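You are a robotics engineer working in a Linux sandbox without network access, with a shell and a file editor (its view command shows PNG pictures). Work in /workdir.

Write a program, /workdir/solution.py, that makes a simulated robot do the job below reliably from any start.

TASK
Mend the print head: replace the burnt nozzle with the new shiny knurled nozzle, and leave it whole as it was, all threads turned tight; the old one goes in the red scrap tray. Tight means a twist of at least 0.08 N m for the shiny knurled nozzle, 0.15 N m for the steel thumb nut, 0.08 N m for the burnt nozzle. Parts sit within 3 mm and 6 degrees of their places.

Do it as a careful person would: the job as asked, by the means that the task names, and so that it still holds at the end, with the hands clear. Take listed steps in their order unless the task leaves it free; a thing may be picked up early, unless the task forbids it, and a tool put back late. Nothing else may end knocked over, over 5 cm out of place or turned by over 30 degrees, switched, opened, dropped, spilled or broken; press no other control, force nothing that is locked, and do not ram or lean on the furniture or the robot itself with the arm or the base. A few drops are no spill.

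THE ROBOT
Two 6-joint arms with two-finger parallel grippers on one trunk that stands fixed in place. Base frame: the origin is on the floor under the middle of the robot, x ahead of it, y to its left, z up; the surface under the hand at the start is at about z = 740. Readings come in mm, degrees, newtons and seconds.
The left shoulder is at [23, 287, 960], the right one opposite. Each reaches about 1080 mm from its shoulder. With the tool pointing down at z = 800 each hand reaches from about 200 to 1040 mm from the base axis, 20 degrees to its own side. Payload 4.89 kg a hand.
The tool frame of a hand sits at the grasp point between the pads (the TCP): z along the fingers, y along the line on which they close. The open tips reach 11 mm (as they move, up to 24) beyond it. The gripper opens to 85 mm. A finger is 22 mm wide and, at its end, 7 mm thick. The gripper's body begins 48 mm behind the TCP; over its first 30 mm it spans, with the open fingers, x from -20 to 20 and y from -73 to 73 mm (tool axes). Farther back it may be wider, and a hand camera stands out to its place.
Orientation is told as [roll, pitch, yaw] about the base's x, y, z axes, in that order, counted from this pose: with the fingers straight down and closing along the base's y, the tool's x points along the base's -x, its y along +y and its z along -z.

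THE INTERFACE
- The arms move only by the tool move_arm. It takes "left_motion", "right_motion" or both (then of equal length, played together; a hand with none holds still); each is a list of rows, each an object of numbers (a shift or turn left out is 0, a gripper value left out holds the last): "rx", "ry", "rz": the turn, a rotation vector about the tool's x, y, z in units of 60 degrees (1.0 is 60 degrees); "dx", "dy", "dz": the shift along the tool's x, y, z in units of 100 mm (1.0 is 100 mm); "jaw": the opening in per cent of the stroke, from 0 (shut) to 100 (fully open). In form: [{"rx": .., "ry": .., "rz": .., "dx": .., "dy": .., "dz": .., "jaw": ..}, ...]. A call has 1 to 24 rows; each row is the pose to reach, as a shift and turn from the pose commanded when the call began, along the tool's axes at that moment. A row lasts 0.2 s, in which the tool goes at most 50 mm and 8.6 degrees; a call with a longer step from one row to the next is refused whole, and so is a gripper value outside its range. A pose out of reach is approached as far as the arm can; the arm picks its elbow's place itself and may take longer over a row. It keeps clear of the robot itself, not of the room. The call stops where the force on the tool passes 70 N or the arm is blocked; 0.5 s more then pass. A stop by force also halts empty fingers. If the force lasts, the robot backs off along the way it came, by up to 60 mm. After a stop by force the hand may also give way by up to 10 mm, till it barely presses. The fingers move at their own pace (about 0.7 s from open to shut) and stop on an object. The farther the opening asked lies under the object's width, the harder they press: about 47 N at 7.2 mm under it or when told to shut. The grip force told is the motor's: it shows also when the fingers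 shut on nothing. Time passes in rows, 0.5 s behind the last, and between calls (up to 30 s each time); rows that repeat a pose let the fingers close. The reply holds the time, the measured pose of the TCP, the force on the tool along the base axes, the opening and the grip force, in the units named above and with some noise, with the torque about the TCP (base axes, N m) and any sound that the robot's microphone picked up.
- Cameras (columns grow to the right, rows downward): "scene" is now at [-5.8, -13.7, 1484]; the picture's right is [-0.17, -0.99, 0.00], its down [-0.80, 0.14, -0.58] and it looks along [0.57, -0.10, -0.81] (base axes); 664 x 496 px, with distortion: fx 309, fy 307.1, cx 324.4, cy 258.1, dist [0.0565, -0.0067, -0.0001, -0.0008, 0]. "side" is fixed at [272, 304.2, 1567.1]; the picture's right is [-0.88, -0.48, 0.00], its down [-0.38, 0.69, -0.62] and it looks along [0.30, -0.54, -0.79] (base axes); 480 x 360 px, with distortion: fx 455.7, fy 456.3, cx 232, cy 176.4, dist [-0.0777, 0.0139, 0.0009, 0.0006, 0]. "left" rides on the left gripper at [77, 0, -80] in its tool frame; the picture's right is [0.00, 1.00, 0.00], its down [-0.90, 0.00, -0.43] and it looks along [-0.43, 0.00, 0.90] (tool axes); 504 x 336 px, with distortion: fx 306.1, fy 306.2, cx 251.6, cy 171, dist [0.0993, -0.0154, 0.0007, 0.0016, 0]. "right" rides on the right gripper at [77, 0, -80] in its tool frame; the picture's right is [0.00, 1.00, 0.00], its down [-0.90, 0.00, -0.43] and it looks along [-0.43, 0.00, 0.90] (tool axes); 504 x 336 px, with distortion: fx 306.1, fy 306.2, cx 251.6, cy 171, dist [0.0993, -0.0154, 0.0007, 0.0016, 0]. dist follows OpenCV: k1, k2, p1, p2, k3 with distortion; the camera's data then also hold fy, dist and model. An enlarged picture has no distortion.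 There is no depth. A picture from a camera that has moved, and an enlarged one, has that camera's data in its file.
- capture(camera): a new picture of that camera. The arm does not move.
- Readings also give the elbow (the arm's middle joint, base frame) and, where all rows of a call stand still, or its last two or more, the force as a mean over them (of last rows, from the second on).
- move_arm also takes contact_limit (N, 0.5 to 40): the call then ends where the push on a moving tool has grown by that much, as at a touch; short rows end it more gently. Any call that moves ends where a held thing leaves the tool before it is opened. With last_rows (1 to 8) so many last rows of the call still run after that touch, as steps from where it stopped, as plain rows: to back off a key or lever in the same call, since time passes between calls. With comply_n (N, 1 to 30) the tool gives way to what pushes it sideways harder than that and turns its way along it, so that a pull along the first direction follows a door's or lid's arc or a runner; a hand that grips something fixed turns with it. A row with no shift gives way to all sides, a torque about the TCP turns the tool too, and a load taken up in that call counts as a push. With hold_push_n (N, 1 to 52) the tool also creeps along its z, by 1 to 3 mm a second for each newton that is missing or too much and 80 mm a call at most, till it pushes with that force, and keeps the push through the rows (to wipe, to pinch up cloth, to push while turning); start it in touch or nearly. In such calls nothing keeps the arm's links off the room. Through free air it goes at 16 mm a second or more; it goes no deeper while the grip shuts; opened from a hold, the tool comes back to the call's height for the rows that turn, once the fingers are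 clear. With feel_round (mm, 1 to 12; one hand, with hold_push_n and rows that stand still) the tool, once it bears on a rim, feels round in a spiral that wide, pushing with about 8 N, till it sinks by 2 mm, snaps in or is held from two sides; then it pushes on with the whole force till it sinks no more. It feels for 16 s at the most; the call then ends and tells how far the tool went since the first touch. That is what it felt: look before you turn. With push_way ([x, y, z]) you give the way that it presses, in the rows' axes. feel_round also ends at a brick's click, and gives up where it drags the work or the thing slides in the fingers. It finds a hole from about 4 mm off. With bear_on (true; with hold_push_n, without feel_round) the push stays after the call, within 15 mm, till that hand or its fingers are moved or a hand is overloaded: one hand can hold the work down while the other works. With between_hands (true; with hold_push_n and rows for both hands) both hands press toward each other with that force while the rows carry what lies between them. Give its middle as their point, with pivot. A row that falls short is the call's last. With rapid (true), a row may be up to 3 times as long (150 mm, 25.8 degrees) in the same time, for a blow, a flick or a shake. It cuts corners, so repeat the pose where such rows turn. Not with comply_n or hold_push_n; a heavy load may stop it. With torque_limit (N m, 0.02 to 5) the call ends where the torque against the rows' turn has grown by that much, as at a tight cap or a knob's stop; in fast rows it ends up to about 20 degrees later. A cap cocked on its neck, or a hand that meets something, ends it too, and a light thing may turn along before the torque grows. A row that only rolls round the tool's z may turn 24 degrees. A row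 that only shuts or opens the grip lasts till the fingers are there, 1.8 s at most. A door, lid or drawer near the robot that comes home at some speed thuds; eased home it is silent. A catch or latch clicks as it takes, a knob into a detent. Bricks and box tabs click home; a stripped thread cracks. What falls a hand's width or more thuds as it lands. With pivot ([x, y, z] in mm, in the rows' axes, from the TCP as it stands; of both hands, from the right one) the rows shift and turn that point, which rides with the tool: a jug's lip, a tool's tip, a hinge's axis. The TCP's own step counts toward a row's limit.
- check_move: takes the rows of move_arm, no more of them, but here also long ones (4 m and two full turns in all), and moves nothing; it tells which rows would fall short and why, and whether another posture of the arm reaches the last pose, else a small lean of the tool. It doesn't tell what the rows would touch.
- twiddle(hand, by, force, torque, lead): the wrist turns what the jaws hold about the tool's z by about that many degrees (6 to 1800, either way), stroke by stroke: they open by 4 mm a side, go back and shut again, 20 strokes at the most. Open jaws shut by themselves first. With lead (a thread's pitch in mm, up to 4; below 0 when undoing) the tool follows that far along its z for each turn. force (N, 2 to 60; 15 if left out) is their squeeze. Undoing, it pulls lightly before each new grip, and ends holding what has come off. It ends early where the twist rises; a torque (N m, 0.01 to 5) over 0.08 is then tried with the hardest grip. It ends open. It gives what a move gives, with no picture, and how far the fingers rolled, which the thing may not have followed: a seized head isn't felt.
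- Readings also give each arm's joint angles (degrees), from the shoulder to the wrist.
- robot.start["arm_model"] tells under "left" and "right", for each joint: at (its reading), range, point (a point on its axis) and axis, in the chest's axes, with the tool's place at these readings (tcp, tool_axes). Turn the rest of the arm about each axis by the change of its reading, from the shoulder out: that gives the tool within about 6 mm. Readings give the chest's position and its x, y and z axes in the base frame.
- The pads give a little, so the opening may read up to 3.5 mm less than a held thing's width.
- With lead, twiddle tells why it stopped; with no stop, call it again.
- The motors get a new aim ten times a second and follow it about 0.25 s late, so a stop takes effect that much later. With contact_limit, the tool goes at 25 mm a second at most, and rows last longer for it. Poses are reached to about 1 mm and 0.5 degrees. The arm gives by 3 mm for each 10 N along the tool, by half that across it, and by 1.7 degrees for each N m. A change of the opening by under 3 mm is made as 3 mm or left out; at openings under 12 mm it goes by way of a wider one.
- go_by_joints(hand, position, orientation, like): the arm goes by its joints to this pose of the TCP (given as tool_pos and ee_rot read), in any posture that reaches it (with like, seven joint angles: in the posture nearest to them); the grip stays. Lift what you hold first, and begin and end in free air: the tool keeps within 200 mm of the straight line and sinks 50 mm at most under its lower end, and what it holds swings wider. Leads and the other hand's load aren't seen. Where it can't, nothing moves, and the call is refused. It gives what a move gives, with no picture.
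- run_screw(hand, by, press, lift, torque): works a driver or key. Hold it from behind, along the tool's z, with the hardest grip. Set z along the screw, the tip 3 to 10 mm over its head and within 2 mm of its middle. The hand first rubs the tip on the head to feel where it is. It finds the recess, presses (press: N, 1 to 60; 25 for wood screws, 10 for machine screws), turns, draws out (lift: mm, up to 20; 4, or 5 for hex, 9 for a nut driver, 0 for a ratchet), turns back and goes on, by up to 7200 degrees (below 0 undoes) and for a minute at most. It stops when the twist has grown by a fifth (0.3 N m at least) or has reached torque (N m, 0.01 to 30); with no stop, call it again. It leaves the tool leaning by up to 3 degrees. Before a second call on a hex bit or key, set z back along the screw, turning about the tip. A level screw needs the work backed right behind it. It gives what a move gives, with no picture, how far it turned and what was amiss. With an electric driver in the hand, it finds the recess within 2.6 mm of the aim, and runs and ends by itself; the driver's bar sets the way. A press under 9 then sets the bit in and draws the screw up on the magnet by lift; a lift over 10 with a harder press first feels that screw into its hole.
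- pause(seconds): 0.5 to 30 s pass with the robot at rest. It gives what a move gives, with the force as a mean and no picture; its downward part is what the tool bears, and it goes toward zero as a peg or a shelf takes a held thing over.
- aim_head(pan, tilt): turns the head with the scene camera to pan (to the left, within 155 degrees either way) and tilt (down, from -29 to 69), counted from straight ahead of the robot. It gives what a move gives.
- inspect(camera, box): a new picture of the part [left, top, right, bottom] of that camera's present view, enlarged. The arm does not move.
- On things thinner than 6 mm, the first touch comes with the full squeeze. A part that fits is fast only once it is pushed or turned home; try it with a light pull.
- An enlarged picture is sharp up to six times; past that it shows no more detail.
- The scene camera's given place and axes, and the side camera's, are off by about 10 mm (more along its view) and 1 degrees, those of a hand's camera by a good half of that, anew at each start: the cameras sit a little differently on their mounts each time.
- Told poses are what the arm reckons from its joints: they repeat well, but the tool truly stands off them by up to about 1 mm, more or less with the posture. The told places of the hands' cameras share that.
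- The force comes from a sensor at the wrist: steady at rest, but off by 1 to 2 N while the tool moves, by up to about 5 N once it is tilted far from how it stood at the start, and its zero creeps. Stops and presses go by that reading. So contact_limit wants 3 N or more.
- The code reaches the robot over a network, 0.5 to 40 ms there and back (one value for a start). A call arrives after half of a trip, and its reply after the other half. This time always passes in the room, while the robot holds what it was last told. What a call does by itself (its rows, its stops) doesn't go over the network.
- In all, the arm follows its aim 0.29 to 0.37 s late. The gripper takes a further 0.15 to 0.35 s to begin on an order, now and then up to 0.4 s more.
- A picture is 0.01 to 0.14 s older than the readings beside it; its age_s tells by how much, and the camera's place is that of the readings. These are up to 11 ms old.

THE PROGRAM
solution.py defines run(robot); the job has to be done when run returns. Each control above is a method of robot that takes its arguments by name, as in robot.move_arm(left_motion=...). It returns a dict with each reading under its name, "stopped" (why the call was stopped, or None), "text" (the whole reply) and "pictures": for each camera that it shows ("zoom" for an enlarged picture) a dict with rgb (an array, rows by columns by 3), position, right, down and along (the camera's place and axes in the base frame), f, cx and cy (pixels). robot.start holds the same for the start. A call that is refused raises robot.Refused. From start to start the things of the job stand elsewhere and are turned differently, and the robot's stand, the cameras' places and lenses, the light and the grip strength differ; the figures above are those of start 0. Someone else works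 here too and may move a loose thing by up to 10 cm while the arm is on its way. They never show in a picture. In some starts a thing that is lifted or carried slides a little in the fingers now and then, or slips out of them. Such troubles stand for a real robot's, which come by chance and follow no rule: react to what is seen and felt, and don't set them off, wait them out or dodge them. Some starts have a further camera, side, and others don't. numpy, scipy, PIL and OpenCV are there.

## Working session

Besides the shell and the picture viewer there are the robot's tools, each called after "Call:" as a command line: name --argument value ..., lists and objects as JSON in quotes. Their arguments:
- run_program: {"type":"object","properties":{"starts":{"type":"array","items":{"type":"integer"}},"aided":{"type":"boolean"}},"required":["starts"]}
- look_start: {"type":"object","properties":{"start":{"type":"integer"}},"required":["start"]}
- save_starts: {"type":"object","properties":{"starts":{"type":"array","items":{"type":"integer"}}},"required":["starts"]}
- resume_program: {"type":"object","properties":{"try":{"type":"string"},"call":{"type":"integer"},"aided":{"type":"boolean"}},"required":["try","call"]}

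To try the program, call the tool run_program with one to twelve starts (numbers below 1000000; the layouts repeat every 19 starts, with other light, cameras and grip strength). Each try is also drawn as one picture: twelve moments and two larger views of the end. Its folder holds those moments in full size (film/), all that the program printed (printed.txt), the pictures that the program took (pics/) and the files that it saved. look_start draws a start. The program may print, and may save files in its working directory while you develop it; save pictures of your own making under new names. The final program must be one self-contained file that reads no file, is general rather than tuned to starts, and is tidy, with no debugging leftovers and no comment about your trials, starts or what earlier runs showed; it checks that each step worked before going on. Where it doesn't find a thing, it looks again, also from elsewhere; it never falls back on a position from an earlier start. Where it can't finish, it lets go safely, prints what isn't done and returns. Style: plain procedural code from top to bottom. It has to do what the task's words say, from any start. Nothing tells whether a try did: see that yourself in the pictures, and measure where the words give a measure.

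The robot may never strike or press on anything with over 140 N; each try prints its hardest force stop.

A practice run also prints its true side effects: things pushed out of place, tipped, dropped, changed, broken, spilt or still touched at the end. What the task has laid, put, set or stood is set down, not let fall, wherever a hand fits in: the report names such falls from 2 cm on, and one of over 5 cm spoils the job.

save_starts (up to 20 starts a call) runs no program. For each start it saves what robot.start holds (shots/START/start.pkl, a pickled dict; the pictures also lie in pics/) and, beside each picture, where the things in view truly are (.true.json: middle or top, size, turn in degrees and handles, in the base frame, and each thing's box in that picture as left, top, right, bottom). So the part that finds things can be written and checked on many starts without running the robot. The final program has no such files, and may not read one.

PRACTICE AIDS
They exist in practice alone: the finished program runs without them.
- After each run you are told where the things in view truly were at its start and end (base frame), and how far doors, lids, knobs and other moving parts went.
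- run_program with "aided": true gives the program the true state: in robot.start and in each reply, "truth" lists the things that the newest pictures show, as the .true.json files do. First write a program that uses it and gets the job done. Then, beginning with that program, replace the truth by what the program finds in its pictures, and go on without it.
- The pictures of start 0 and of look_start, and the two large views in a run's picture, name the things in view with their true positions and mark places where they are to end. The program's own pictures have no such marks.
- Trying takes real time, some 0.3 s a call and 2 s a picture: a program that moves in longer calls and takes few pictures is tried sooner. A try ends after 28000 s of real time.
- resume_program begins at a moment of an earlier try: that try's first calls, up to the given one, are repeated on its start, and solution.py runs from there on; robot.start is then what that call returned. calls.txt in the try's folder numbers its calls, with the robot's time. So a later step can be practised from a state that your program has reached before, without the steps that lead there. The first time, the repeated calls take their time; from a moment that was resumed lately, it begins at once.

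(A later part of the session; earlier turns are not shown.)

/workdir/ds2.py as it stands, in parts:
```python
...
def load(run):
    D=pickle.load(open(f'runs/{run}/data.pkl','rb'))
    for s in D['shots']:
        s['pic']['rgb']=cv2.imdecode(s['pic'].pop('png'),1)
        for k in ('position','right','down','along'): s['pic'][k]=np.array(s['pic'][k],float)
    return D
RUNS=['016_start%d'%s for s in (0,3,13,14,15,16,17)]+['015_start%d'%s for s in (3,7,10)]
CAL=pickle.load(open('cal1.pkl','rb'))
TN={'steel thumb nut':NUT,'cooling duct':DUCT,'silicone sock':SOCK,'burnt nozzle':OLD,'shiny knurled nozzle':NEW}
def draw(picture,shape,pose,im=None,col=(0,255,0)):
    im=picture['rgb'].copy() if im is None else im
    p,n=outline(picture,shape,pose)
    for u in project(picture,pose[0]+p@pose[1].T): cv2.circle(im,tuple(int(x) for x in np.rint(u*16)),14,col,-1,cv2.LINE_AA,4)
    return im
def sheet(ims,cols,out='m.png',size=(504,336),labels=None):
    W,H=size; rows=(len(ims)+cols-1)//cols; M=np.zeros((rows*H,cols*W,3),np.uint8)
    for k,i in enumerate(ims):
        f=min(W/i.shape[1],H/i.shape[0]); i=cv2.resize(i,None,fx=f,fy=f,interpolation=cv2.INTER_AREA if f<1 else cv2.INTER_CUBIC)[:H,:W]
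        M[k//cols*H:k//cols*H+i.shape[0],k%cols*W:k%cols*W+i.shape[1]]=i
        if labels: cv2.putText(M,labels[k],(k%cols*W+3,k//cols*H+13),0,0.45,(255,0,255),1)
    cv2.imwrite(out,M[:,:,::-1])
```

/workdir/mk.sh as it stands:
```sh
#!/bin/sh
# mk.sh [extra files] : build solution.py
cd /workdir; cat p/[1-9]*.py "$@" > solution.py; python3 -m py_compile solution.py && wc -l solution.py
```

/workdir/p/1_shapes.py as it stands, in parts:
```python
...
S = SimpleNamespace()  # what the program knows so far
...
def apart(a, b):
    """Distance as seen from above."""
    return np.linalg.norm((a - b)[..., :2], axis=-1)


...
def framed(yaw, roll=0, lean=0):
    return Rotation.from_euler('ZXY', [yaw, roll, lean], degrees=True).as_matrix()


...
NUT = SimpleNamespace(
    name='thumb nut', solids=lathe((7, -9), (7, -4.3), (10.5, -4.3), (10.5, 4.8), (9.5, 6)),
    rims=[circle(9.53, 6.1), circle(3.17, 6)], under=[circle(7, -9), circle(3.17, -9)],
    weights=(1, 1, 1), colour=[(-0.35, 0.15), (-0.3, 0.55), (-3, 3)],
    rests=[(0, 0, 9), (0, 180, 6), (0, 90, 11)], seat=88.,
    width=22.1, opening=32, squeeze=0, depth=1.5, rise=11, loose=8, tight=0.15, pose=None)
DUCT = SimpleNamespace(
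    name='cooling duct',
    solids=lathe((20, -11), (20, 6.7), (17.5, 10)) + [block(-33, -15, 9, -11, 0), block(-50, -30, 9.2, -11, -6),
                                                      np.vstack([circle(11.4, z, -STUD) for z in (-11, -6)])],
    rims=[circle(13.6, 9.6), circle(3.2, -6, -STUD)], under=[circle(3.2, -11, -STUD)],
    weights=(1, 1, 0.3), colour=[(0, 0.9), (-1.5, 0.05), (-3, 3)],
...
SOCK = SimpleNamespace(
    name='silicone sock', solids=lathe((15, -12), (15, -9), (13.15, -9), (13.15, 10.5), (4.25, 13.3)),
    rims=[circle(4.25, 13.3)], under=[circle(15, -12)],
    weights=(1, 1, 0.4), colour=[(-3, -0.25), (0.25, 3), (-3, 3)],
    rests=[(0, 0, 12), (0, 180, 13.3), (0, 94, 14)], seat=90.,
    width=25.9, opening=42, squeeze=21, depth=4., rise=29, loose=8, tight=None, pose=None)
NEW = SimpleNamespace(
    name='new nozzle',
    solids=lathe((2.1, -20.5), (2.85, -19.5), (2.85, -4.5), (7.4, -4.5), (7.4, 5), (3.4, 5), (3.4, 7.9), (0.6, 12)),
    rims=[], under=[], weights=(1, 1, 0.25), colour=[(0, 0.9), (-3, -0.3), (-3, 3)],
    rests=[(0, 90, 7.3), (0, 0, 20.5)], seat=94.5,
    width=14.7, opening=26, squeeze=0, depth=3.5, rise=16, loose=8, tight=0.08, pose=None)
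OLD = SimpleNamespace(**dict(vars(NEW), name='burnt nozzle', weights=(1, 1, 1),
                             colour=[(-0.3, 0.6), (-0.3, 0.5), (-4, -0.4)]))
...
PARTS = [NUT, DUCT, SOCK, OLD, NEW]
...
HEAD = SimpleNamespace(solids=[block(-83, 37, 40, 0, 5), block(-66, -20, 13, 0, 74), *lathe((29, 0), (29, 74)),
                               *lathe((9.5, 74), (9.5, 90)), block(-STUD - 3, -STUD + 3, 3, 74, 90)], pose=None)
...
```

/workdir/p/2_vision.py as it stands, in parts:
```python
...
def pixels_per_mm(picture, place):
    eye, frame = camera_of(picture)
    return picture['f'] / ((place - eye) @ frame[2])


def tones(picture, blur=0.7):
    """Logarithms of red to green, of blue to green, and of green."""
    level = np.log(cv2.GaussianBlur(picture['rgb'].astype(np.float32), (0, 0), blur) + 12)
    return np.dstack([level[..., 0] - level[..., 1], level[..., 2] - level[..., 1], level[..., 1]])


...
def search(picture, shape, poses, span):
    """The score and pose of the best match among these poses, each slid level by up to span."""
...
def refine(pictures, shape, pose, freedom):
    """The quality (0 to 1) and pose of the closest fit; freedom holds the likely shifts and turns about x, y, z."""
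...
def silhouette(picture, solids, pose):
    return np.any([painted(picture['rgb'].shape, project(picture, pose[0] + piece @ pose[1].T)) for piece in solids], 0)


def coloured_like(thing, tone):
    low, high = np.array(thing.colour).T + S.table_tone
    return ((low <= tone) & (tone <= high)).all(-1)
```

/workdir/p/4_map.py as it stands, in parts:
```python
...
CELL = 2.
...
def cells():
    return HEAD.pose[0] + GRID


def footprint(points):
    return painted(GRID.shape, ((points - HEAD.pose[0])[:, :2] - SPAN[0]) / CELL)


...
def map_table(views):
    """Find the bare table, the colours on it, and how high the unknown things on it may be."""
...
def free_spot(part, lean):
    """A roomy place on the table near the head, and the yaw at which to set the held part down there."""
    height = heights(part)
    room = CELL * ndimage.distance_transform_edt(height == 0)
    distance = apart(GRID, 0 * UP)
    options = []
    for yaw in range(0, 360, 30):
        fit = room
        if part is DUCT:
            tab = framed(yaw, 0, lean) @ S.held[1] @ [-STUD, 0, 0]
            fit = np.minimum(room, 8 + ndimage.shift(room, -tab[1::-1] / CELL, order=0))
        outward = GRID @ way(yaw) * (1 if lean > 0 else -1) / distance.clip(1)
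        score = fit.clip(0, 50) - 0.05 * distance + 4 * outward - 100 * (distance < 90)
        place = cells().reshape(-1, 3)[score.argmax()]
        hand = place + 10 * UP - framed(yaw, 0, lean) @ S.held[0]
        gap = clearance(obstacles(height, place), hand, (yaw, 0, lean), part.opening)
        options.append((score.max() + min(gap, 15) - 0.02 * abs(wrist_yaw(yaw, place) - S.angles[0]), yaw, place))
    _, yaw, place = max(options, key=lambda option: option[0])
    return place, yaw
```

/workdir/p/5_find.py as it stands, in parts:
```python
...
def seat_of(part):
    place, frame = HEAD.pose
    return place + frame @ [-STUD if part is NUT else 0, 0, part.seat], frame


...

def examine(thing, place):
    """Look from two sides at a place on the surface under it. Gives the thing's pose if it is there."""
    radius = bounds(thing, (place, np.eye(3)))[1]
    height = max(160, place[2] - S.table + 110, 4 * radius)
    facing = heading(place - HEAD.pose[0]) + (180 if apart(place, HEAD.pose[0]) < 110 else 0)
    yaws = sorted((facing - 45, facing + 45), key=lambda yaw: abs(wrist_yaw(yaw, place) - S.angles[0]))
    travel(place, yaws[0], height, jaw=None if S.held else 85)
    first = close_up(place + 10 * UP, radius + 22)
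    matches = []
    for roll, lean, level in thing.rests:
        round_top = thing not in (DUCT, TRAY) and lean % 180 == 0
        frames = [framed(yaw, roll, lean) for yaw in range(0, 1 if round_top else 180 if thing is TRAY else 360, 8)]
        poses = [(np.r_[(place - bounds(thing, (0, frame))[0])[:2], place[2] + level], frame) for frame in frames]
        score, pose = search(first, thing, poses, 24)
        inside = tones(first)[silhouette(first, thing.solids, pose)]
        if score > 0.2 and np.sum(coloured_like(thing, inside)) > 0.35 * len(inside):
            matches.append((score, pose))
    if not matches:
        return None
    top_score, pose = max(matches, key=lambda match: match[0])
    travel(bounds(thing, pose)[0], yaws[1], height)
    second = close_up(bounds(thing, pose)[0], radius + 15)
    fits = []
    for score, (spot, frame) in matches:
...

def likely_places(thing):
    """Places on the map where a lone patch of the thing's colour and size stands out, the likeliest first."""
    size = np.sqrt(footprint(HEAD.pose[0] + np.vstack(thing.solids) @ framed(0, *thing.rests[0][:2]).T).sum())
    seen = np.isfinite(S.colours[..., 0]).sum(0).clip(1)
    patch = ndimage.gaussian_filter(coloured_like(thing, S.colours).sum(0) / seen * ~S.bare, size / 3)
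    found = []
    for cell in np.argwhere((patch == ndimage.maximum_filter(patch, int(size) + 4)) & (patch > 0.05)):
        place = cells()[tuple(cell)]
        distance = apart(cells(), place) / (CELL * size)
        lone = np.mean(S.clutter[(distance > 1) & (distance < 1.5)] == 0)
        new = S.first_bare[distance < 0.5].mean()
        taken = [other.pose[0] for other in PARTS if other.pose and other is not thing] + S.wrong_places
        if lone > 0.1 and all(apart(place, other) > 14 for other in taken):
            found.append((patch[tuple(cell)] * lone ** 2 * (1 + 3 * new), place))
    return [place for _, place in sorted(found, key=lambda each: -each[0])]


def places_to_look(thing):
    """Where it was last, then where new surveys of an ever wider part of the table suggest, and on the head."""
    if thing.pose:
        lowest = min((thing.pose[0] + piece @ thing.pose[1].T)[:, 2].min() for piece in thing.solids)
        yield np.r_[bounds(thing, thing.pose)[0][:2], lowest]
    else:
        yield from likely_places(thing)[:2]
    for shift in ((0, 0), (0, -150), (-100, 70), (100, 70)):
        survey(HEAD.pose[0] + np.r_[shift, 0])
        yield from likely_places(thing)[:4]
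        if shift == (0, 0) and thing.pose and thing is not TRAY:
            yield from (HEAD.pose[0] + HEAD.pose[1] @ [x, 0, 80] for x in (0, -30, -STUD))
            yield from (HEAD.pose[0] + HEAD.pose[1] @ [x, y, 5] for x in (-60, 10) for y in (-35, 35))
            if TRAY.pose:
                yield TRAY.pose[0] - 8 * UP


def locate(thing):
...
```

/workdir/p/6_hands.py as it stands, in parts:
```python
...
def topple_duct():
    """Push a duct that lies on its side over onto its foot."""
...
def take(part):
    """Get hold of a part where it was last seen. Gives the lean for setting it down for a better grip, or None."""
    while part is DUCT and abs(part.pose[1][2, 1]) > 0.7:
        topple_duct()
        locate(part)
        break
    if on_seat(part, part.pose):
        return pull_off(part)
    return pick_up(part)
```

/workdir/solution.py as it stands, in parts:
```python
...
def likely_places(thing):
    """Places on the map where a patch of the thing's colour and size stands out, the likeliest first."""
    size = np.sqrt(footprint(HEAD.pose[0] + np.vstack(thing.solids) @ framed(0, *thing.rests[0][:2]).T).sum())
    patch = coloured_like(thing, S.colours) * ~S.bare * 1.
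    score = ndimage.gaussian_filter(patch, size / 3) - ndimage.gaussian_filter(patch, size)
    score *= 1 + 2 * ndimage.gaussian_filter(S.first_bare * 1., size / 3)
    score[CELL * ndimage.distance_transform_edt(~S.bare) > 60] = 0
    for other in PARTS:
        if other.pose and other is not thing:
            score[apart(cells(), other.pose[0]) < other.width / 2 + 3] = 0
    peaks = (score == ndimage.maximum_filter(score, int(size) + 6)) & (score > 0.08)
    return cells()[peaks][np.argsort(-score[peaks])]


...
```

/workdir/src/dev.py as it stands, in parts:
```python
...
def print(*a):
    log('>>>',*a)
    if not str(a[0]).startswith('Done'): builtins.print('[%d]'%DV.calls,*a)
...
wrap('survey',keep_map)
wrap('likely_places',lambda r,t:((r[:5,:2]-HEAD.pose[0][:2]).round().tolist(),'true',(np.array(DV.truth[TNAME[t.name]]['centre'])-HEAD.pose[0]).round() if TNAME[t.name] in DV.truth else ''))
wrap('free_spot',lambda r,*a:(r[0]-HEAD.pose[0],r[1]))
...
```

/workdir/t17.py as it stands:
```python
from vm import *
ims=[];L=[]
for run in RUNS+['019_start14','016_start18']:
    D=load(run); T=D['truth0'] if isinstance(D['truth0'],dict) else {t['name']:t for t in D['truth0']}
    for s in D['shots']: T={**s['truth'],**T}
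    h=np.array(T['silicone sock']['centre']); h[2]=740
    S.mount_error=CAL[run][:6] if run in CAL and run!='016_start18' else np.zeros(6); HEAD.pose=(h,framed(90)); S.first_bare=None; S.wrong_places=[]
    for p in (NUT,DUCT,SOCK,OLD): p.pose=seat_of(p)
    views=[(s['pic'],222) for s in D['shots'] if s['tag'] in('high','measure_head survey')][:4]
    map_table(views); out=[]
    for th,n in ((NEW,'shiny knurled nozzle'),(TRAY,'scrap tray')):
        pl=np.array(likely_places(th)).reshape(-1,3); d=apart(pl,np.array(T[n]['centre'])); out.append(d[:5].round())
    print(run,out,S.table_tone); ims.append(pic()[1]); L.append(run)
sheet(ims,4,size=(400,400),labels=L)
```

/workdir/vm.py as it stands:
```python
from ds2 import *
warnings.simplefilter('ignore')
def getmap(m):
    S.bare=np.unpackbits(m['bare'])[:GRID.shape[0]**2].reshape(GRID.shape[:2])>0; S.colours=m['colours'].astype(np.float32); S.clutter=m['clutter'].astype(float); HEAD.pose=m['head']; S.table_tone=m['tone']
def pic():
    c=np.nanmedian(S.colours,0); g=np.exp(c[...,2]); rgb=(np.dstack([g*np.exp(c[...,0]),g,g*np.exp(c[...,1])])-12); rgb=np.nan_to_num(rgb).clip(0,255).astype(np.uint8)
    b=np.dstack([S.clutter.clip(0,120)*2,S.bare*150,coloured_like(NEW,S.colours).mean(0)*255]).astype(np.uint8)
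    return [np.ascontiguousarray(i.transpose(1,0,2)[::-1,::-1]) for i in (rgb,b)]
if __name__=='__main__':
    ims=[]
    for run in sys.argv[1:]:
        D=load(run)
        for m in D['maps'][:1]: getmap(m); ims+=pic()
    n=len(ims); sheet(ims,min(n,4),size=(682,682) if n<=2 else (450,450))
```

```bash
cd /workdir; cat > t19.py <<'E'
from ds2 import *
def rests(part,xy,z=740):
    return [(np.r_[xy[:2],z+h],framed(y,r,l)) for r,l,h in part.rests for y in (range(0,360,10) if part is DUCT or l%180 else [0])]
ims=[];L=[]
def ring(p,part,pose):
    m=silhouette(p,part.solids,pose); d=ndimage.distance_transform_edt(~m)/pixels_per_mm(p,pose[0]); return m,(d>1.5)&(d<5)
for run in RUNS:
    D=load(run); S.mount_error=CAL[run][:6]; seen=set()
    T=D['truth0'] if isinstance(D['truth0'],dict) else {t['name']:t for t in D['truth0']}
    for s in D['shots']: T={**s['truth'],**T}
    h=np.array(T['silicone sock']['centre']); h[2]=740; HEAD.pose=(h,framed(90)); S.first_bare=None
    for p in (NUT,DUCT,SOCK,OLD): p.pose=seat_of(p)
    map_table([(s['pic'],222) for s in D['shots'] if s['tag'] in('high',)][:4])
    for s in D['shots']:
        if s['tag'] in('table shiny knurled nozzle','table burnt nozzle') and s['tag'] not in seen:
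            n=s['tag'][6:]; part=TN[n]; seen.add(s['tag']); c=np.array(s['truth'][n]['centre']); p=s['pic']
            sc,pose=search(p,part,rests(part,c,744 if part is OLD else 740),15); q,pose=refine([p],part,pose,[3,3,0,2,2,10])
            m,r=ring(p,part,pose); t=tones(p)-S.table_tone
            print(run,n[:5],'%.2f %.2f'%(sc,q),'in',np.percentile(t[m],[20,50,80],axis=0).T.round(2).tolist(),'ring',np.percentile(t[r],[20,50,80],axis=0).T.round(2).tolist()[:2])
            if part is NEW: ims.append(draw(p,part,pose)); L.append(run)
sheet(ims,5,size=(330,220),labels=L)
E
python3 t19.py | sort -k2,2 -s
```

```text
016_start0 burnt 0.63 0.63 in [[-0.0, 0.06, 0.33], [0.14, 0.17, 0.21], [-2.32, -0.86, -0.62]] ring [[0.16, 0.2, 0.3], [0.24, 0.25, 0.25]]
016_start3 burnt 0.57 0.61 in [[0.08, 0.15, 0.6], [0.0, 0.06, 0.09], [-2.3, -0.98, -0.63]] ring [[0.48, 0.52, 0.67], [0.13, 0.13, 0.14]]
016_start13 burnt 0.62 0.67 in [[0.03, 0.13, 0.54], [0.11, 0.15, 0.18], [-2.42, -1.06, -0.66]] ring [[0.21, 0.41, 0.48], [0.21, 0.22, 0.23]]
016_start14 burnt 0.65 0.67 in [[0.05, 0.12, 0.47], [0.08, 0.12, 0.15], [-2.25, -1.46, -1.08]] ring [[1.15, 1.31, 1.36], [0.22, 0.23, 0.25]]
016_start15 burnt 0.63 0.64 in [[0.04, 0.09, 0.46], [0.07, 0.1, 0.16], [-2.39, -1.02, -0.7]] ring [[0.32, 0.53, 0.62], [0.16, 0.17, 0.19]]
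016_start16 burnt 0.68 0.71 in [[0.1, 0.17, 0.41], [-0.06, 0.03, 0.06], [-1.65, -1.04, -0.77]] ring [[0.97, 1.01, 1.11], [0.16, 0.17, 0.17]]
016_start17 burnt 0.66 0.70 in [[0.04, 0.1, 0.38], [0.01, 0.07, 0.09], [-1.64, -0.95, -0.63]] ring [[0.68, 0.73, 0.8], [0.18, 0.18, 0.19]]
016_start0 shiny 0.46 0.48 in [[0.02, 0.21, 0.33], [-0.97, -0.59, 0.04], [-1.67, -0.76, -0.17]] ring [[-0.05, -0.03, 0.03], [0.09, 0.14, 0.21]]
016_start3 shiny 0.50 0.50 in [[0.07, 0.3, 0.43], [-1.29, -0.88, -0.4], [-0.9, -0.58, -0.12]] ring [[0.02, 0.03, 0.05], [-0.07, -0.03, 0.02]]
016_start13 shiny 0.57 0.62 in [[0.11, 0.28, 0.48], [-1.11, -0.83, -0.47], [-1.05, -0.61, -0.24]] ring [[-0.04, -0.03, 0.02], [0.06, 0.12, 0.13]]
016_start14 shiny 0.63 0.61 in [[0.24, 0.32, 0.43], [-1.16, -0.96, -0.68], [-1.02, -0.83, -0.59]] ring [[0.02, 0.05, 0.1], [-0.09, -0.04, -0.0]]
016_start15 shiny 0.55 0.60 in [[0.12, 0.31, 0.47], [-1.1, -0.89, -0.49], [-1.12, -0.61, -0.2]] ring [[-0.03, -0.02, 0.0], [0.04, 0.09, 0.12]]
016_start16 shiny 0.56 0.57 in [[0.17, 0.3, 0.38], [-1.24, -0.95, -0.61], [-0.8, -0.52, -0.34]] ring [[0.01, 0.03, 0.05], [-0.12, -0.08, -0.04]]
016_start17 shiny 0.55 0.54 in [[0.09, 0.24, 0.4], [-1.16, -0.91, -0.47], [-0.86, -0.53, -0.2]] ring [[0.02, 0.03, 0.04], [-0.08, -0.07, -0.05]]
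```

View /workdir/m.png

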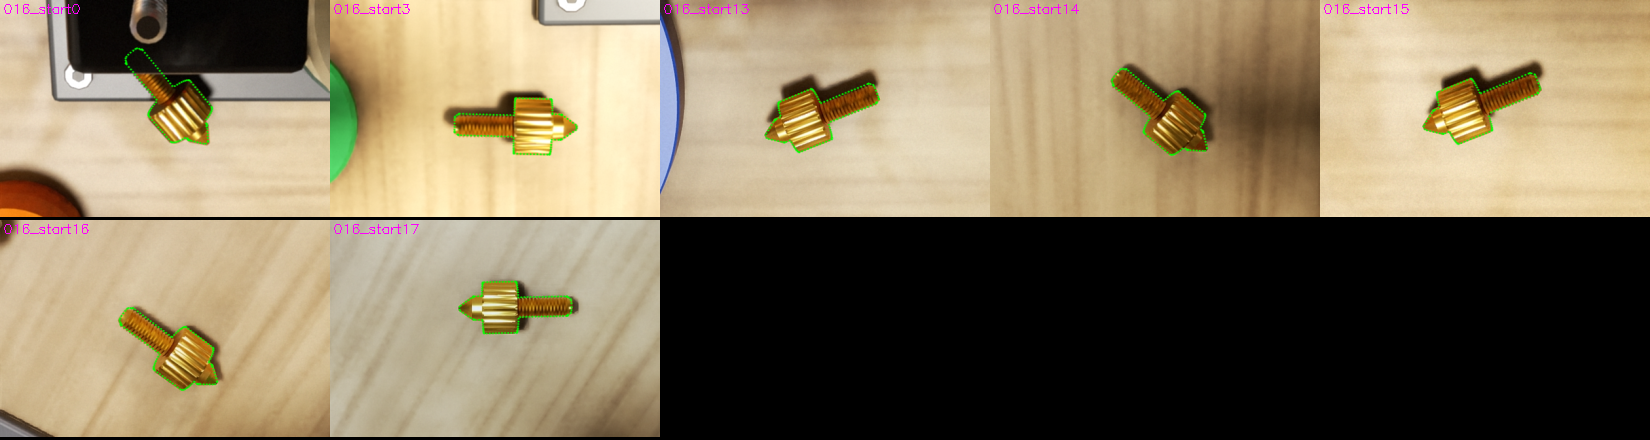

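```bash
cd /workdir; python3 - <<'E'
import re
p='p/5_find.py'; s=open(p).read()
s=s.replace('''def examine(thing, place):''','''def looks_like(thing, picture, pose):
    """Whether the shape is filled with the thing's colour. Brass must also end there, as orange plastic is much alike."""
    match = coloured_like(thing, tones(picture))
    outside = ndimage.distance_transform_edt(~silhouette(picture, thing.solids, pose)) / pixels_per_mm(picture, pose[0])
    inside, around = match[outside == 0], match[(outside > 1.5) & (outside < 5)]
    return around.size > 0 and inside.sum() > (0.35 + around.mean() * (thing is NEW)) * inside.size


def examine(thing, place):''')
s=s.replace('''        inside = tones(first)[silhouette(first, thing.solids, pose)]
        if score > 0.2 and np.sum(coloured_like(thing, inside)) > 0.35 * len(inside):''','''        if score > 0.2 and looks_like(thing, first, pose):''')
a=s.index('def likely_places'); b=s.index('def places_to_look')
s=s[:a]+'''def likely_places(thing):
    """Places on the map where a lone patch of the thing's size stands out; new, near and well coloured ones first."""
    size = np.sqrt(footprint(HEAD.pose[0] + np.vstack(thing.solids) @ framed(0, *thing.rests[0][:2]).T).sum())
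    seen = np.isfinite(S.colours[..., 0]).sum(0).clip(1)
    patch = coloured_like(thing, S.colours).sum(0) / seen * ~S.bare + 0.3 * (S.clutter > 0)
    patch = ndimage.gaussian_filter(patch, size / 3) - 0.5 * ndimage.gaussian_filter(patch, size)
    taken = [other.pose[0] for other in PARTS if other.pose and other is not thing]
    found = []
    for cell in np.argwhere((patch == ndimage.maximum_filter(patch, int(size) + 4)) & (patch > 0.04)):
        place = cells()[tuple(cell)]
        distance = apart(cells(), place) / (CELL * size)
        lone = np.mean(S.clutter[(distance > 0.9) & (distance < 1.3)] == 0)
        new = S.first_bare[distance < 0.5].mean()
        if lone > 0.1 and all(apart(place, other) > 14 for other in taken):
            nearness = np.exp(-apart(place, HEAD.pose[0]) / 200)
            found.append((patch[tuple(cell)] * lone ** 2 * (1 + 3 * new) * nearness, place))
    return [place for _, place in sorted(found, key=lambda each: -each[0])]


'''+s[b:]
s=s.replace("yield from likely_places(thing)[:2]","yield from likely_places(thing)[:3]")
open(p,'w').write(s)
p='p/4_map.py'; s=open(p).read()
s=s.replace("score = fit.clip(0, 50) - 0.05 * distance + 4 * outward - 100 * (distance < 90)","score = fit.clip(0, 50) - 0.05 * distance - 0.5 * (distance - 125).clip(0) + 4 * outward - 100 * (distance < 90)")
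open(p,'w').write(s)
p='src/dev.py'; s=open(p).read()
s=s.replace("(r[:5,:2]-HEAD.pose[0][:2]).round().tolist()","[(x-HEAD.pose[0])[:2].round().tolist() for x in r[:5]]")
open(p,'w').write(s)
E
sed -i 's/^    return \[place for _, place in sorted(found, key=lambda each: -each\[0\])\]/    S.dbg = sorted(round(float(f[0]),3) for f in found)[::-1][:4]\n&/' p/5_find.py
sed -i 's/out.append(d\[:5\].round())/out.append((d[:4].round().tolist(),S.dbg))/; s/,S.table_tone); ims/); ims/' t17.py; python3 t17.py; sed -i '/S.dbg/d' p/5_find.py
```

```text
Still running in the background as job /tmp/bash_jobs.1000/e38a08f2c798 (pid 3883).
```

```bash
kill -- -$(cat /tmp/bash_jobs.1000/e38a08f2c798/pid); cd /workdir; python3 - <<'E'
p='p/5_find.py'; s=open(p).read()
s=s.replace("- 0.5 * ndimage.gaussian_filter(patch, size)","- ndimage.gaussian_filter(patch, size)")
open(p,'w').write(s)
E
grep -n "S.dbg" p/5_find.py; timeout 200 python3 t17.py
```

```text
187:    S.dbg = sorted(round(float(f[0]),3) for f in found)[::-1][:4]
016_start0 [([1.0, 213.0, 230.0, 120.0], [0.095, 0.074, 0.066, 0.063]), ([4.0, 272.0, 152.0, 301.0], [0.362, 0.009, 0.007, 0.004])]
016_start3 [([2.0, 129.0, 120.0, 172.0], [0.285, 0.065, 0.05, 0.024]), ([5.0, 276.0, 328.0, 211.0], [0.216, 0.012, 0.008, 0.006])]
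016_start13 [([3.0, 202.0, 167.0, 154.0], [0.232, 0.026, 0.018, 0.016]), ([2.0, 158.0, 207.0, 288.0], [0.377, 0.013, 0.007, 0.003])]
016_start14 [([5.0, 206.0, 161.0, 222.0], [0.184, 0.059, 0.045, 0.022]), ([7.0, 344.0, 306.0, 317.0], [0.12, 0.009, 0.004, 0.003])]
016_start15 [([1.0, 305.0, 283.0, 209.0], [0.32, 0.059, 0.035, 0.017]), ([3.0, 306.0, 138.0, 286.0], [0.296, 0.009, 0.005, 0.003])]
016_start16 [([4.0, 129.0, 116.0, 124.0], [0.256, 0.061, 0.042, 0.021]), ([1.0, 311.0, 187.0, 390.0], [0.161, 0.01, 0.005, 0.003])]
016_start17 [([0.0, 178.0, 183.0, 172.0], [0.358, 0.057, 0.052, 0.041]), ([17.0, 193.0, 374.0, 271.0], [0.186, 0.008, 0.006, 0.003])]
015_start3 [([2.0, 128.0, 120.0, 172.0], [0.282, 0.072, 0.047, 0.023]), ([5.0, 274.0, 328.0, 210.0], [0.216, 0.013, 0.008, 0.006])]
015_start7 [([2.0, 210.0, 100.0, 173.0], [0.218, 0.06, 0.02, 0.014]), ([4.0, 236.0, 245.0, 345.0], [0.225, 0.009, 0.003, 0.002])]
015_start10 [([3.0, 51.0, 308.0, 320.0], [0.344, 0.053, 0.043, 0.026]), ([3.0, 168.0, 350.0, 373.0], [0.191, 0.006, 0.003, 0.003])]
019_start14 [([2.0, 166.0, 208.0, 220.0], [0.134, 0.05, 0.039, 0.022]), ([6.0, 343.0, 306.0, 223.0], [0.119, 0.008, 0.005, 0.002])]
016_start18 [([62.0, 82.0, 314.0, 6.0], [0.123, 0.062, 0.059, 0.042]), ([5.0, 337.0, 337.0, 419.0], [0.073, 0.014, 0.002, 0.002])]
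```

```bash
cd /workdir; sed -i '/S.dbg/d' p/5_find.py; sed -i 's/out.append((d\[:4\].round().tolist(),S.dbg))/out.append(d[:4].round().tolist())/' t17.py; python3 - <<'E'
p='p/6_hands.py'; s=open(p).read()
s=s.replace('''    while part is DUCT and abs(part.pose[1][2, 1]) > 0.7:
        topple_duct()
        locate(part)
        break
''','''    if part is DUCT and abs(part.pose[1][2, 1]) > 0.7:
        topple_duct()
        locate(part)
''')
open(p,'w').write(s)
E
./mk.sh src/dev.py
```

```text
1183 solution.py
```

Call:
run_program --starts '[14,0]' --aided true

```text
start 14: the program ran to its end; ended at 1000 s after 406 calls; force stops 0; side effects: none; picture: runs/020_start14/film.png
truly, at the start (base frame, mm): cooling duct middle [565.0, -10.0, 824.0], turned -90.0 degrees; shiny knurled nozzle middle [619.0, -122.0, 747.0], turned -40.0 degrees; silicone sock middle [565.0, 13.0, 831.0], turned -90.0 degrees; steel thumb nut middle [565.0, -41.0, 826.0], turned -90.0 degrees; burnt nozzle middle [565.0, 13.0, 831.0], turned -90.0 degrees; red scrap tray top [445.0, 80.0, 744.0], turned -90.0 degrees; sun gear middle [492.0, -230.0, 776.0], turned -90.0 degrees; planet gear middle [423.0, -195.0, 751.0], turned -90.0 degrees; ring gear middle [610.0, -240.0, 746.0], turned -90.0 degrees; nozzle stand middle [450.0, -95.0, 752.0], turned -90.0 degrees; planet gear middle [423.0, -270.0, 751.0], turned -79.0 degrees; hand crank middle [490.0, -327.0, 757.0], turned -94.0 degrees; planet gear middle [423.0, -345.0, 751.0], turned -68.0 degrees; print head leaflet middle [823.0, -72.0, 873.0], turned -86.0 degrees; scrap tray middle [445.0, 80.0, 752.0], turned -90.0 degrees; gearbox base middle [605.0, -426.0, 769.0], turned -90.0 degrees
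truly, at the end (base frame, mm): cooling duct middle [540.0, -138.0, 750.0], turned -119.0 degrees; shiny knurled nozzle middle [455.0, -178.0, 748.0], turned -41.0 degrees; silicone sock middle [474.0, -22.0, 752.0], turned -3.0 degrees; steel thumb nut middle [654.0, -28.0, 747.0], turned 63.0 degrees; burnt nozzle middle [443.0, 79.0, 761.0], turned 105.0 degrees; red scrap tray top [445.0, 80.0, 744.0], turned -90.0 degrees; scrap tray middle [445.0, 80.0, 752.0], turned -90.0 degrees; skate bearing middle [420.0, -583.0, 755.0], turned -90.0 degrees; skate bearing middle [420.0, -529.0, 755.0], turned -90.0 degrees; bearing stand middle [420.0, -610.0, 748.0], turned -90.0 degrees; nozzle stand middle [450.0, -95.0, 752.0], turned -90.0 degrees; brass thumb nut middle [495.0, -565.0, 748.0], turned 90.0 degrees; brass thumb nut middle [495.0, -625.0, 748.0], turned 90.0 degrees; shaft cap middle [490.0, -500.0, 747.0], turned 90.0 degrees; print head leaflet middle [823.0, -72.0, 873.0], turned -86.0 degrees; planet gear middle [423.0, -345.0, 751.0], turned -68.0 degrees
[143] Could not screw in the new nozzle: the new nozzle is no longer where it was.
[169] Could not screw in the new nozzle: the fingers did not pass around the new nozzle.
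[204] Could not screw in the new nozzle: a pose was out of reach.
[232] Could not screw in the new nozzle: the new nozzle has slid in the fingers.
[239] While letting go: the new nozzle was not felt to land.
[245] While letting go: the new nozzle was not felt to land.
[251] While letting go: the new nozzle was not felt to land.
[338] Could not screw in the new nozzle: the fingers did not pass around the new nozzle.
[345] While letting go: the new nozzle was not felt to land.
[351] While letting go: the new nozzle was not felt to land.
[357] While letting go: the new nozzle was not felt to land.
[368] Could not screw in the new nozzle: the fingers did not pass around the new nozzle.
[375] While letting go: the new nozzle was not felt to land.
[381] While letting go: the new nozzle was not felt to land.
[387] While letting go: the new nozzle was not felt to land.
[393] While letting go: the new nozzle was not felt to land.
[399] While letting go: the new nozzle was not felt to land.
[405] While letting go: the new nozzle was not felt to land.
[406] Not done: screw in the new nozzle; press on the silicone sock; put on the cooling duct; screw on the thumb nut; see that the burnt nozzle lies in the scrap tray.

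start 0: the program ran to its end; ended at 711 s after 217 calls; force stops 0; side effects: none; picture: runs/020_start0/film.png
truly, at the start (base frame, mm): cooling duct middle [565.0, -60.0, 824.0], turned -90.0 degrees; shiny knurled nozzle middle [604.0, -88.0, 753.0], turned -50.0 degrees; silicone sock middle [565.0, -37.0, 831.0], turned -90.0 degrees; steel thumb nut middle [565.0, -91.0, 826.0], turned -90.0 degrees; burnt nozzle middle [565.0, -37.0, 831.0], turned -90.0 degrees; red scrap tray top [463.0, -44.0, 744.0], turned 38.0 degrees; sun gear middle [492.0, -280.0, 776.0], turned -90.0 degrees; hand crank middle [490.0, -377.0, 757.0], turned -94.0 degrees; ring gear middle [610.0, -290.0, 746.0], turned -90.0 degrees; planet gear middle [423.0, -395.0, 751.0], turned -68.0 degrees; planet gear middle [423.0, -320.0, 751.0], turned -79.0 degrees; gearbox base middle [605.0, -476.0, 769.0], turned -90.0 degrees; planet gear middle [423.0, -245.0, 751.0], turned -90.0 degrees; shaft cap middle [490.0, -550.0, 747.0], turned 90.0 degrees; nozzle stand middle [450.0, -145.0, 752.0], turned -90.0 degrees; skate bearing middle [420.0, -579.0, 755.0], turned -90.0 degrees
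truly, at the end (base frame, mm): cooling duct middle [538.0, -191.0, 750.0], turned -120.0 degrees; shiny knurled nozzle middle [604.0, -88.0, 753.0], turned -50.0 degrees; silicone sock middle [503.0, 57.0, 752.0], turned -59.0 degrees; steel thumb nut middle [656.0, -121.0, 747.0], turned 37.0 degrees; burnt nozzle middle [462.0, -44.0, 761.0], turned -104.0 degrees; red scrap tray top [463.0, -44.0, 744.0], turned 38.0 degrees; print head leaflet middle [817.0, -123.0, 873.0], turned -86.0 degrees; scrap tray middle [463.0, -44.0, 752.0], turned 38.0 degrees; nozzle stand middle [450.0, -145.0, 752.0], turned -90.0 degrees; skate bearing middle [420.0, -579.0, 755.0], turned -90.0 degrees; skate bearing middle [420.0, -633.0, 755.0], turned -90.0 degrees; sun gear middle [492.0, -280.0, 776.0], turned -90.0 degrees; ring gear middle [610.0, -290.0, 746.0], turned -90.0 degrees; shaft cap middle [490.0, -550.0, 747.0], turned 90.0 degrees; brass thumb nut middle [495.0, -615.0, 748.0], turned 90.0 degrees; bearing stand middle [420.0, -660.0, 748.0], turned -90.0 degrees
[141] Could not screw in the new nozzle: the fingers did not pass around the new nozzle.
[155] Could not screw in the new nozzle: the fingers did not pass around the new nozzle.
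[169] Could not screw in the new nozzle: the fingers did not pass around the new nozzle.
[183] Could not screw in the new nozzle: the fingers did not pass around the new nozzle.
[197] Could not screw in the new nozzle: the fingers did not pass around the new nozzle.
[211] Could not screw in the new nozzle: the fingers did not pass around the new nozzle.
[217] Not done: screw in the new nozzle; press on the silicone sock; put on the cooling duct; screw on the thumb nut; see that the burnt nozzle lies in the scrap tray.
```

```bash
cd /workdir; sed -n '30,200p' runs/020_start14/log.txt | cut -c1-260
```

```text
[114 516]     twiddle fingers rolled: -720.0 | strokes: 5 | stopped: it has come off its thread and is still held F [-1.0, -0.7, -0.1] M -0.02 w 14.7 z 864.2
[122 530] examine:scrap tray [-120.   67.    2.] -> [-120.75   66.45   13.23] tilt 3.5 az -83 yaw 89.3 q[0.47] err [-1.07  0.02  0.73] truetilt 0
[126 538]     move_arm stopped in row 13 (left hand): touch F [-1.1, 0.8, 0.8] M -0.01 w 14.7 z 785.3
[126 538] release burnt nozzle low 4.4 at [-120.35   66.21  -69.6 ]
[134 552] examine:burnt nozzle [-120.   66.    4.] -> [-121.66   66.13   23.58] tilt 0.4 az -56 yaw -11.9 q[0.68] err [ 0.01  0.69 -1.67] truetilt 0
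[134 552] >>> Done: put the burnt nozzle in the scrap tray.
[134 552] likely_places:new nozzle ([[50.0, -132.0], [-76.0, -236.0], [-142.0, -204.0], [-102.0, -102.0], [-130.0, -118.0]], 'true', array([  54., -136.,    7.]))
[138 561] examine:new nozzle [  50. -132.    0.] -> [  50.42 -131.91    7.88] tilt 87.8 az 139 yaw 89.5 q[0.64 0.36] err [-0.68  0.88  0.72] truetilt 90
[138 561] plan_grip:new nozzle (array([139.47,   0.  ,  20.  ]), array([  6. ,   0. , -18.9]), 0, 20)
[143 572] >>> Could not screw in the new nozzle: the new nozzle is no longer where it was.
[150 583] examine:new nozzle [  54. -135.    0.] -> None q[0.03] 
[159 599] survey [ 0.12 -0.28  5.24]
[159 599] likely_places:new nozzle ([[-40.0, -172.0], [-20.0, -118.0], [146.0, -160.0], [-74.0, -234.0], [-142.0, -204.0]], 'true', array([ 148., -163.,    8.]))
[164 606] examine:new nozzle [ -40. -172.    0.] -> [ -43.22 -185.45  -12.74] tilt 3.1 az -173 yaw 0.2 q[0.20 0.33] err [-191.31  -22.88  -24.98] truetilt 90
[164 606] plan_grip:new nozzle (array([-80.,   0.,   0.]), array([ -0. ,  -0. , -20.4]), 0, None)
[169 614]     move_arm stopped in row 6 (left hand): touch F [-1.1, 0.2, 0.8] M 0.01 w 25.5 z 768.4
[169 614] >>> Could not screw in the new nozzle: the fingers did not pass around the new nozzle.
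[174 619] examine:new nozzle [ -44. -186.  -33.] -> None q[0.25] 
[183 634] survey [ 0.12 -0.28  5.24]
[183 634] likely_places:new nozzle ([[-40.0, -172.0], [-14.0, -118.0], [144.0, -160.0], [-74.0, -236.0], [-142.0, -204.0]], 'true', array([ 148., -163.,    8.]))
[187 643] examine:new nozzle [ -40. -172.    0.] -> None q[] 
[189 644] examine:new nozzle [ -14. -118.    0.] -> None q[] 
[193 650] examine:new nozzle [ 144. -160.    0.] -> [ 145.19 -159.17    7.34] tilt 88.0 az 139 yaw -159.4 q[0.59 0.34] err [ 0.07  0.59 -0.81] truetilt 90
[193 650] plan_grip:new nozzle (array([138.94,   0.  ,  50.  ]), array([  6.5,   0. , -19.4]), 0, 50)
[202 667] pick_up:new nozzle [  6.23   0.   -19.13] pitch 38.0 roll 0.2 yaw 4.8 w 14.7 q[0.74] err [ 0.78 -0.59  0.17] truetilt 90
[202 667] free_spot:new nozzle (array([90., 20.,  0.]), 270)
[204 673]     move_arm left hand out of reach, approached as far as the arm can: row 16 (row 16: joint 3 at its end (1 is at the shoulder); short by 4.0 mm and 8.0 degrees) F [1.2, 1.4, -0.6] M 0.1 w 14.7 z 925.2
[204 673] >>> Could not screw in the new nozzle: a pose was out of reach.
[206 674] check_hold True [  6.49  -0.1  -19.64] pitch 38.4 roll -0.4 yaw 4.9 w 14.7 q[0.54 0.54] err [-0.01 -0.01  0.35] truetilt 90
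[206 674] free_spot:new nozzle (array([-32.,  88.,   0.]), 30)
[209 682]     move_arm stopped in row 12 (left hand): touch F [-1.9, -0.5, -0.7] M -0.05 w 14.7 z 774.4
[209 682] release new nozzle low 0.0 at [-32.49  87.86 -73.91]
[219 695] examine:new nozzle [-33.  88.   0.] -> [-10.76 106.72   7.82] tilt 2.8 az 102 yaw 0.9 q[0.18 0.36] err [ 1.96  3.06 -8.42] truetilt 134
[219 695] plan_grip:new nozzle (array([60.,  0.,  0.]), array([ -0. ,  -0. , -20.4]), 0, None)
[228 713] pick_up:new nozzle [  0.06  -0.   -20.68] pitch 2.1 roll 1.9 yaw -59.3 w 14.7 q[0.25] err [ 4.97  0.18 -7.94] truetilt 132
[232 718] check_hold False [  1.61  -0.11 -24.77] pitch -35.1 roll 2.5 yaw -64.7 w 14.7 q[0.32 0.71] err [  8.03   0.27 -11.34] truetilt 132
[232 718] >>> Could not screw in the new nozzle: the new nozzle has slid in the fingers.
[235 720] check_hold True [  2.35   0.02 -25.92] pitch -33.8 roll 2.4 yaw -64.3 w 14.7 q[0.69 0.71] err [  8.78   0.22 -12.65] truetilt 132
[235 720] free_spot:new nozzle (array([-32.,  88.,   0.]), 210)
[239 732] >>> While letting go: the new nozzle was not felt to land.
[242 734] check_hold True [  2.8   -0.22 -26.29] pitch -34.0 roll 3.0 yaw -64.4 w 14.7 q[0.69 0.68] err [  9.84  -0.37 -14.05] truetilt 166
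[242 734] free_spot:new nozzle (array([-32.,  88.,   0.]), 210)
[245 742] >>> While letting go: the new nozzle was not felt to land.
[248 745] check_hold True [  2.14  -0.15 -25.  ] pitch -40.3 roll 3.0 yaw -66.4 w 14.7 q[0.62 0.68] err [  9.2   -0.56 -11.78] truetilt 166
[248 745] free_spot:new nozzle (array([-32.,  88.,   0.]), 210)
[251 752] >>> While letting go: the new nozzle was not felt to land.
[254 756] examine:new nozzle [-11. 108. -13.] -> None q[] 
[263 769] survey [ 0.12 -0.28  5.24]
[263 769] likely_places:new nozzle ([[-40.0, -172.0], [-14.0, -118.0], [-146.0, -196.0], [-68.0, -234.0], [-102.0, -198.0]], 'true', array([ -8.,  23., 284.]))
[267 777] examine:new nozzle [ -40. -172.    0.] -> None q[] 
[269 778] examine:new nozzle [ -14. -118.    0.] -> None q[] 
[271 780] examine:new nozzle [-146. -196.    0.] -> None q[] 
[275 786] examine:new nozzle [ -68. -234.    0.] -> None q[0.21] 
[278 789] examine:new nozzle [ 0.  0. 80.] -> None q[] 
[281 795] examine:new nozzle [ -0. -30.  80.] -> None q[] 
[283 797] examine:new nozzle [ -0. -54.  80.] -> None q[] 
[286 800] examine:new nozzle [ 35. -60.   5.] -> None q[] 
[288 802] examine:new nozzle [-35. -60.   5.] -> None q[] 
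[290 805] examine:new nozzle [35. 10.  5.] -> None q[] 
[294 814] examine:new nozzle [-35.  10.   5.] -> None q[0.22 0.22] 
[296 817] examine:new nozzle [-121.   66.    5.] -> None q[] 
[305 831] survey [ 0.12 -0.28  5.24]
[305 831] likely_places:new nozzle ([[-32.0, -158.0], [-10.0, 62.0], [38.0, 60.0], [-176.0, -14.0], [134.0, 30.0]], 'true', array([  -4., -126.,  284.]))
[308 838] examine:new nozzle [ -32. -158.    0.] -> None q[] 
[310 840] examine:new nozzle [-10.  62.   0.] -> None q[] 
[312 842] examine:new nozzle [38. 60.  0.] -> None q[] 
[314 845] examine:new nozzle [-176.  -14.    0.] -> None q[] 
[323 858] survey [ 0.12 -0.28  5.24]
[323 858] likely_places:new nozzle ([[-24.0, -120.0], [-42.0, -172.0], [62.0, -16.0], [54.0, -94.0], [114.0, -16.0]], 'true', array([-109.,   94.,  284.]))
[329 870] examine:new nozzle [ -24. -120.    0.] -> None q[0.24] 
[333 874] examine:new nozzle [ -42. -172.    0.] -> [ -43.2  -185.16  -13.28] tilt 4.0 az -169 yaw 0.7 q[0.31] err [  -5.23  -10.56 -161.52] truetilt 132
[333 874] plan_grip:new nozzle (array([-80.,   0.,   0.]), array([ -0. ,  -0. , -20.4]), 0, None)
[334 878]     move_arm heard: thud F [-0.9, 0.9, 0.7] M 0.01 w 26.2 z 900.4
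[338 882]     move_arm stopped in row 6 (left hand): touch F [-0.6, 0.8, -0.2] M 0.0 w 26.2 z 768.7
[338 882] >>> Could not screw in the new nozzle: the fingers did not pass around the new nozzle.
[341 885] check_hold False [  2.14  -0.15 -25.  ] pitch -40.3 roll 3.0 yaw -66.4 w 26.2 q[0.24 0.06 0.22] err [ 11.32  65.15 123.18] truetilt 90
[341 885] free_spot:new nozzle (array([-32.,  88.,   0.]), 180)
[345 896] >>> While letting go: the new nozzle was not felt to land.
[348 898] check_hold False [  2.14  -0.15 -25.  ] pitch -40.3 roll 3.0 yaw -66.4 w 26.2 q[0.04 0.19] err [-156.63 -279.23   61.65] truetilt 90
[348 898] free_spot:new nozzle (array([-32.,  88.,   0.]), 180)
[351 906] >>> While letting go: the new nozzle was not felt to land.
[354 909] check_hold False [  2.14  -0.15 -25.  ] pitch -40.3 roll 3.0 yaw -66.4 w 26.2 q[0.04 0.18] err [-153.67 -280.27   62.29] truetilt 90
[354 909] free_spot:new nozzle (array([-32.,  88.,   0.]), 180)
[357 916] >>> While letting go: the new nozzle was not felt to land.
[363 925] examine:new nozzle [ -44. -186.  -34.] -> [ -41.93 -184.4   -10.31] tilt 1.8 az 85 yaw 3.8 q[0.15 0.32] err [ 67.74   7.01 -22.56] truetilt 90
[363 925] plan_grip:new nozzle (array([-80.,   0.,   0.]), array([ -0. ,  -0. , -20.4]), 0, None)
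[368 932]     move_arm stopped in row 7 (left hand): touch F [-1.8, 0.5, 1.2] M 0.0 w 26.2 z 768.4
[368 932] >>> Could not screw in the new nozzle: the fingers did not pass around the new nozzle.
[371 935] check_hold False [  2.14  -0.15 -25.  ] pitch -40.3 roll 3.0 yaw -66.4 w 26.2 q[0.29 0.07 0.19] err [ 10.53  66.03 123.75] truetilt 90
[371 935] free_spot:new nozzle (array([-32.,  88.,   0.]), 180)
[375 946] >>> While letting go: the new nozzle was not felt to land.
[378 949] check_hold False [  2.14  -0.15 -25.  ] pitch -40.3 roll 3.0 yaw -66.4 w 26.2 q[0.04 0.13] err [-154.68 -279.74   63.35] truetilt 90
[378 949] free_spot:new nozzle (array([-32.,  88.,   0.]), 180)
[381 956] >>> While letting go: the new nozzle was not felt to land.
[384 959] check_hold False [  2.14  -0.15 -25.  ] pitch -40.3 roll 3.0 yaw -66.4 w 26.2 q[0.05 0.14] err [-154.69 -279.15   63.34] truetilt 90
[384 959] free_spot:new nozzle (array([-32.,  88.,   0.]), 180)
[387 967] >>> While letting go: the new nozzle was not felt to land.
[390 969] check_hold False [  2.14  -0.15 -25.  ] pitch -40.3 roll 3.0 yaw -66.4 w 26.2 q[0.04 0.20] err [-154.34 -279.5    62.76] truetilt 90
[390 969] free_spot:new nozzle (array([-32.,  88.,   0.]), 180)
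[393 977] >>> While letting go: the new nozzle was not felt to land.
[396 980] check_hold False [  2.14  -0.15 -25.  ] pitch -40.3 roll 3.0 yaw -66.4 w 26.2 q[0.04 0.18] err [-155.28 -279.83   61.49] truetilt 90
[396 980] free_spot:new nozzle (array([-32.,  88.,   0.]), 180)
[399 987] >>> While letting go: the new nozzle was not felt to land.
[402 990] check_hold False [  2.14  -0.15 -25.  ] pitch -40.3 roll 3.0 yaw -66.4 w 26.2 q[0.05 0.19] err [-155.06 -279.43   61.54] truetilt 90
[402 990] free_spot:new nozzle (array([-32.,  88.,   0.]), 180)
[405 998] >>> While letting go: the new nozzle was not felt to land.
[406 1000] >>> Not done: screw in the new nozzle; press on the silicone sock; put on the cooling duct; screw on the thumb nut; see that the burnt nozzle lies in the scrap tray.
```

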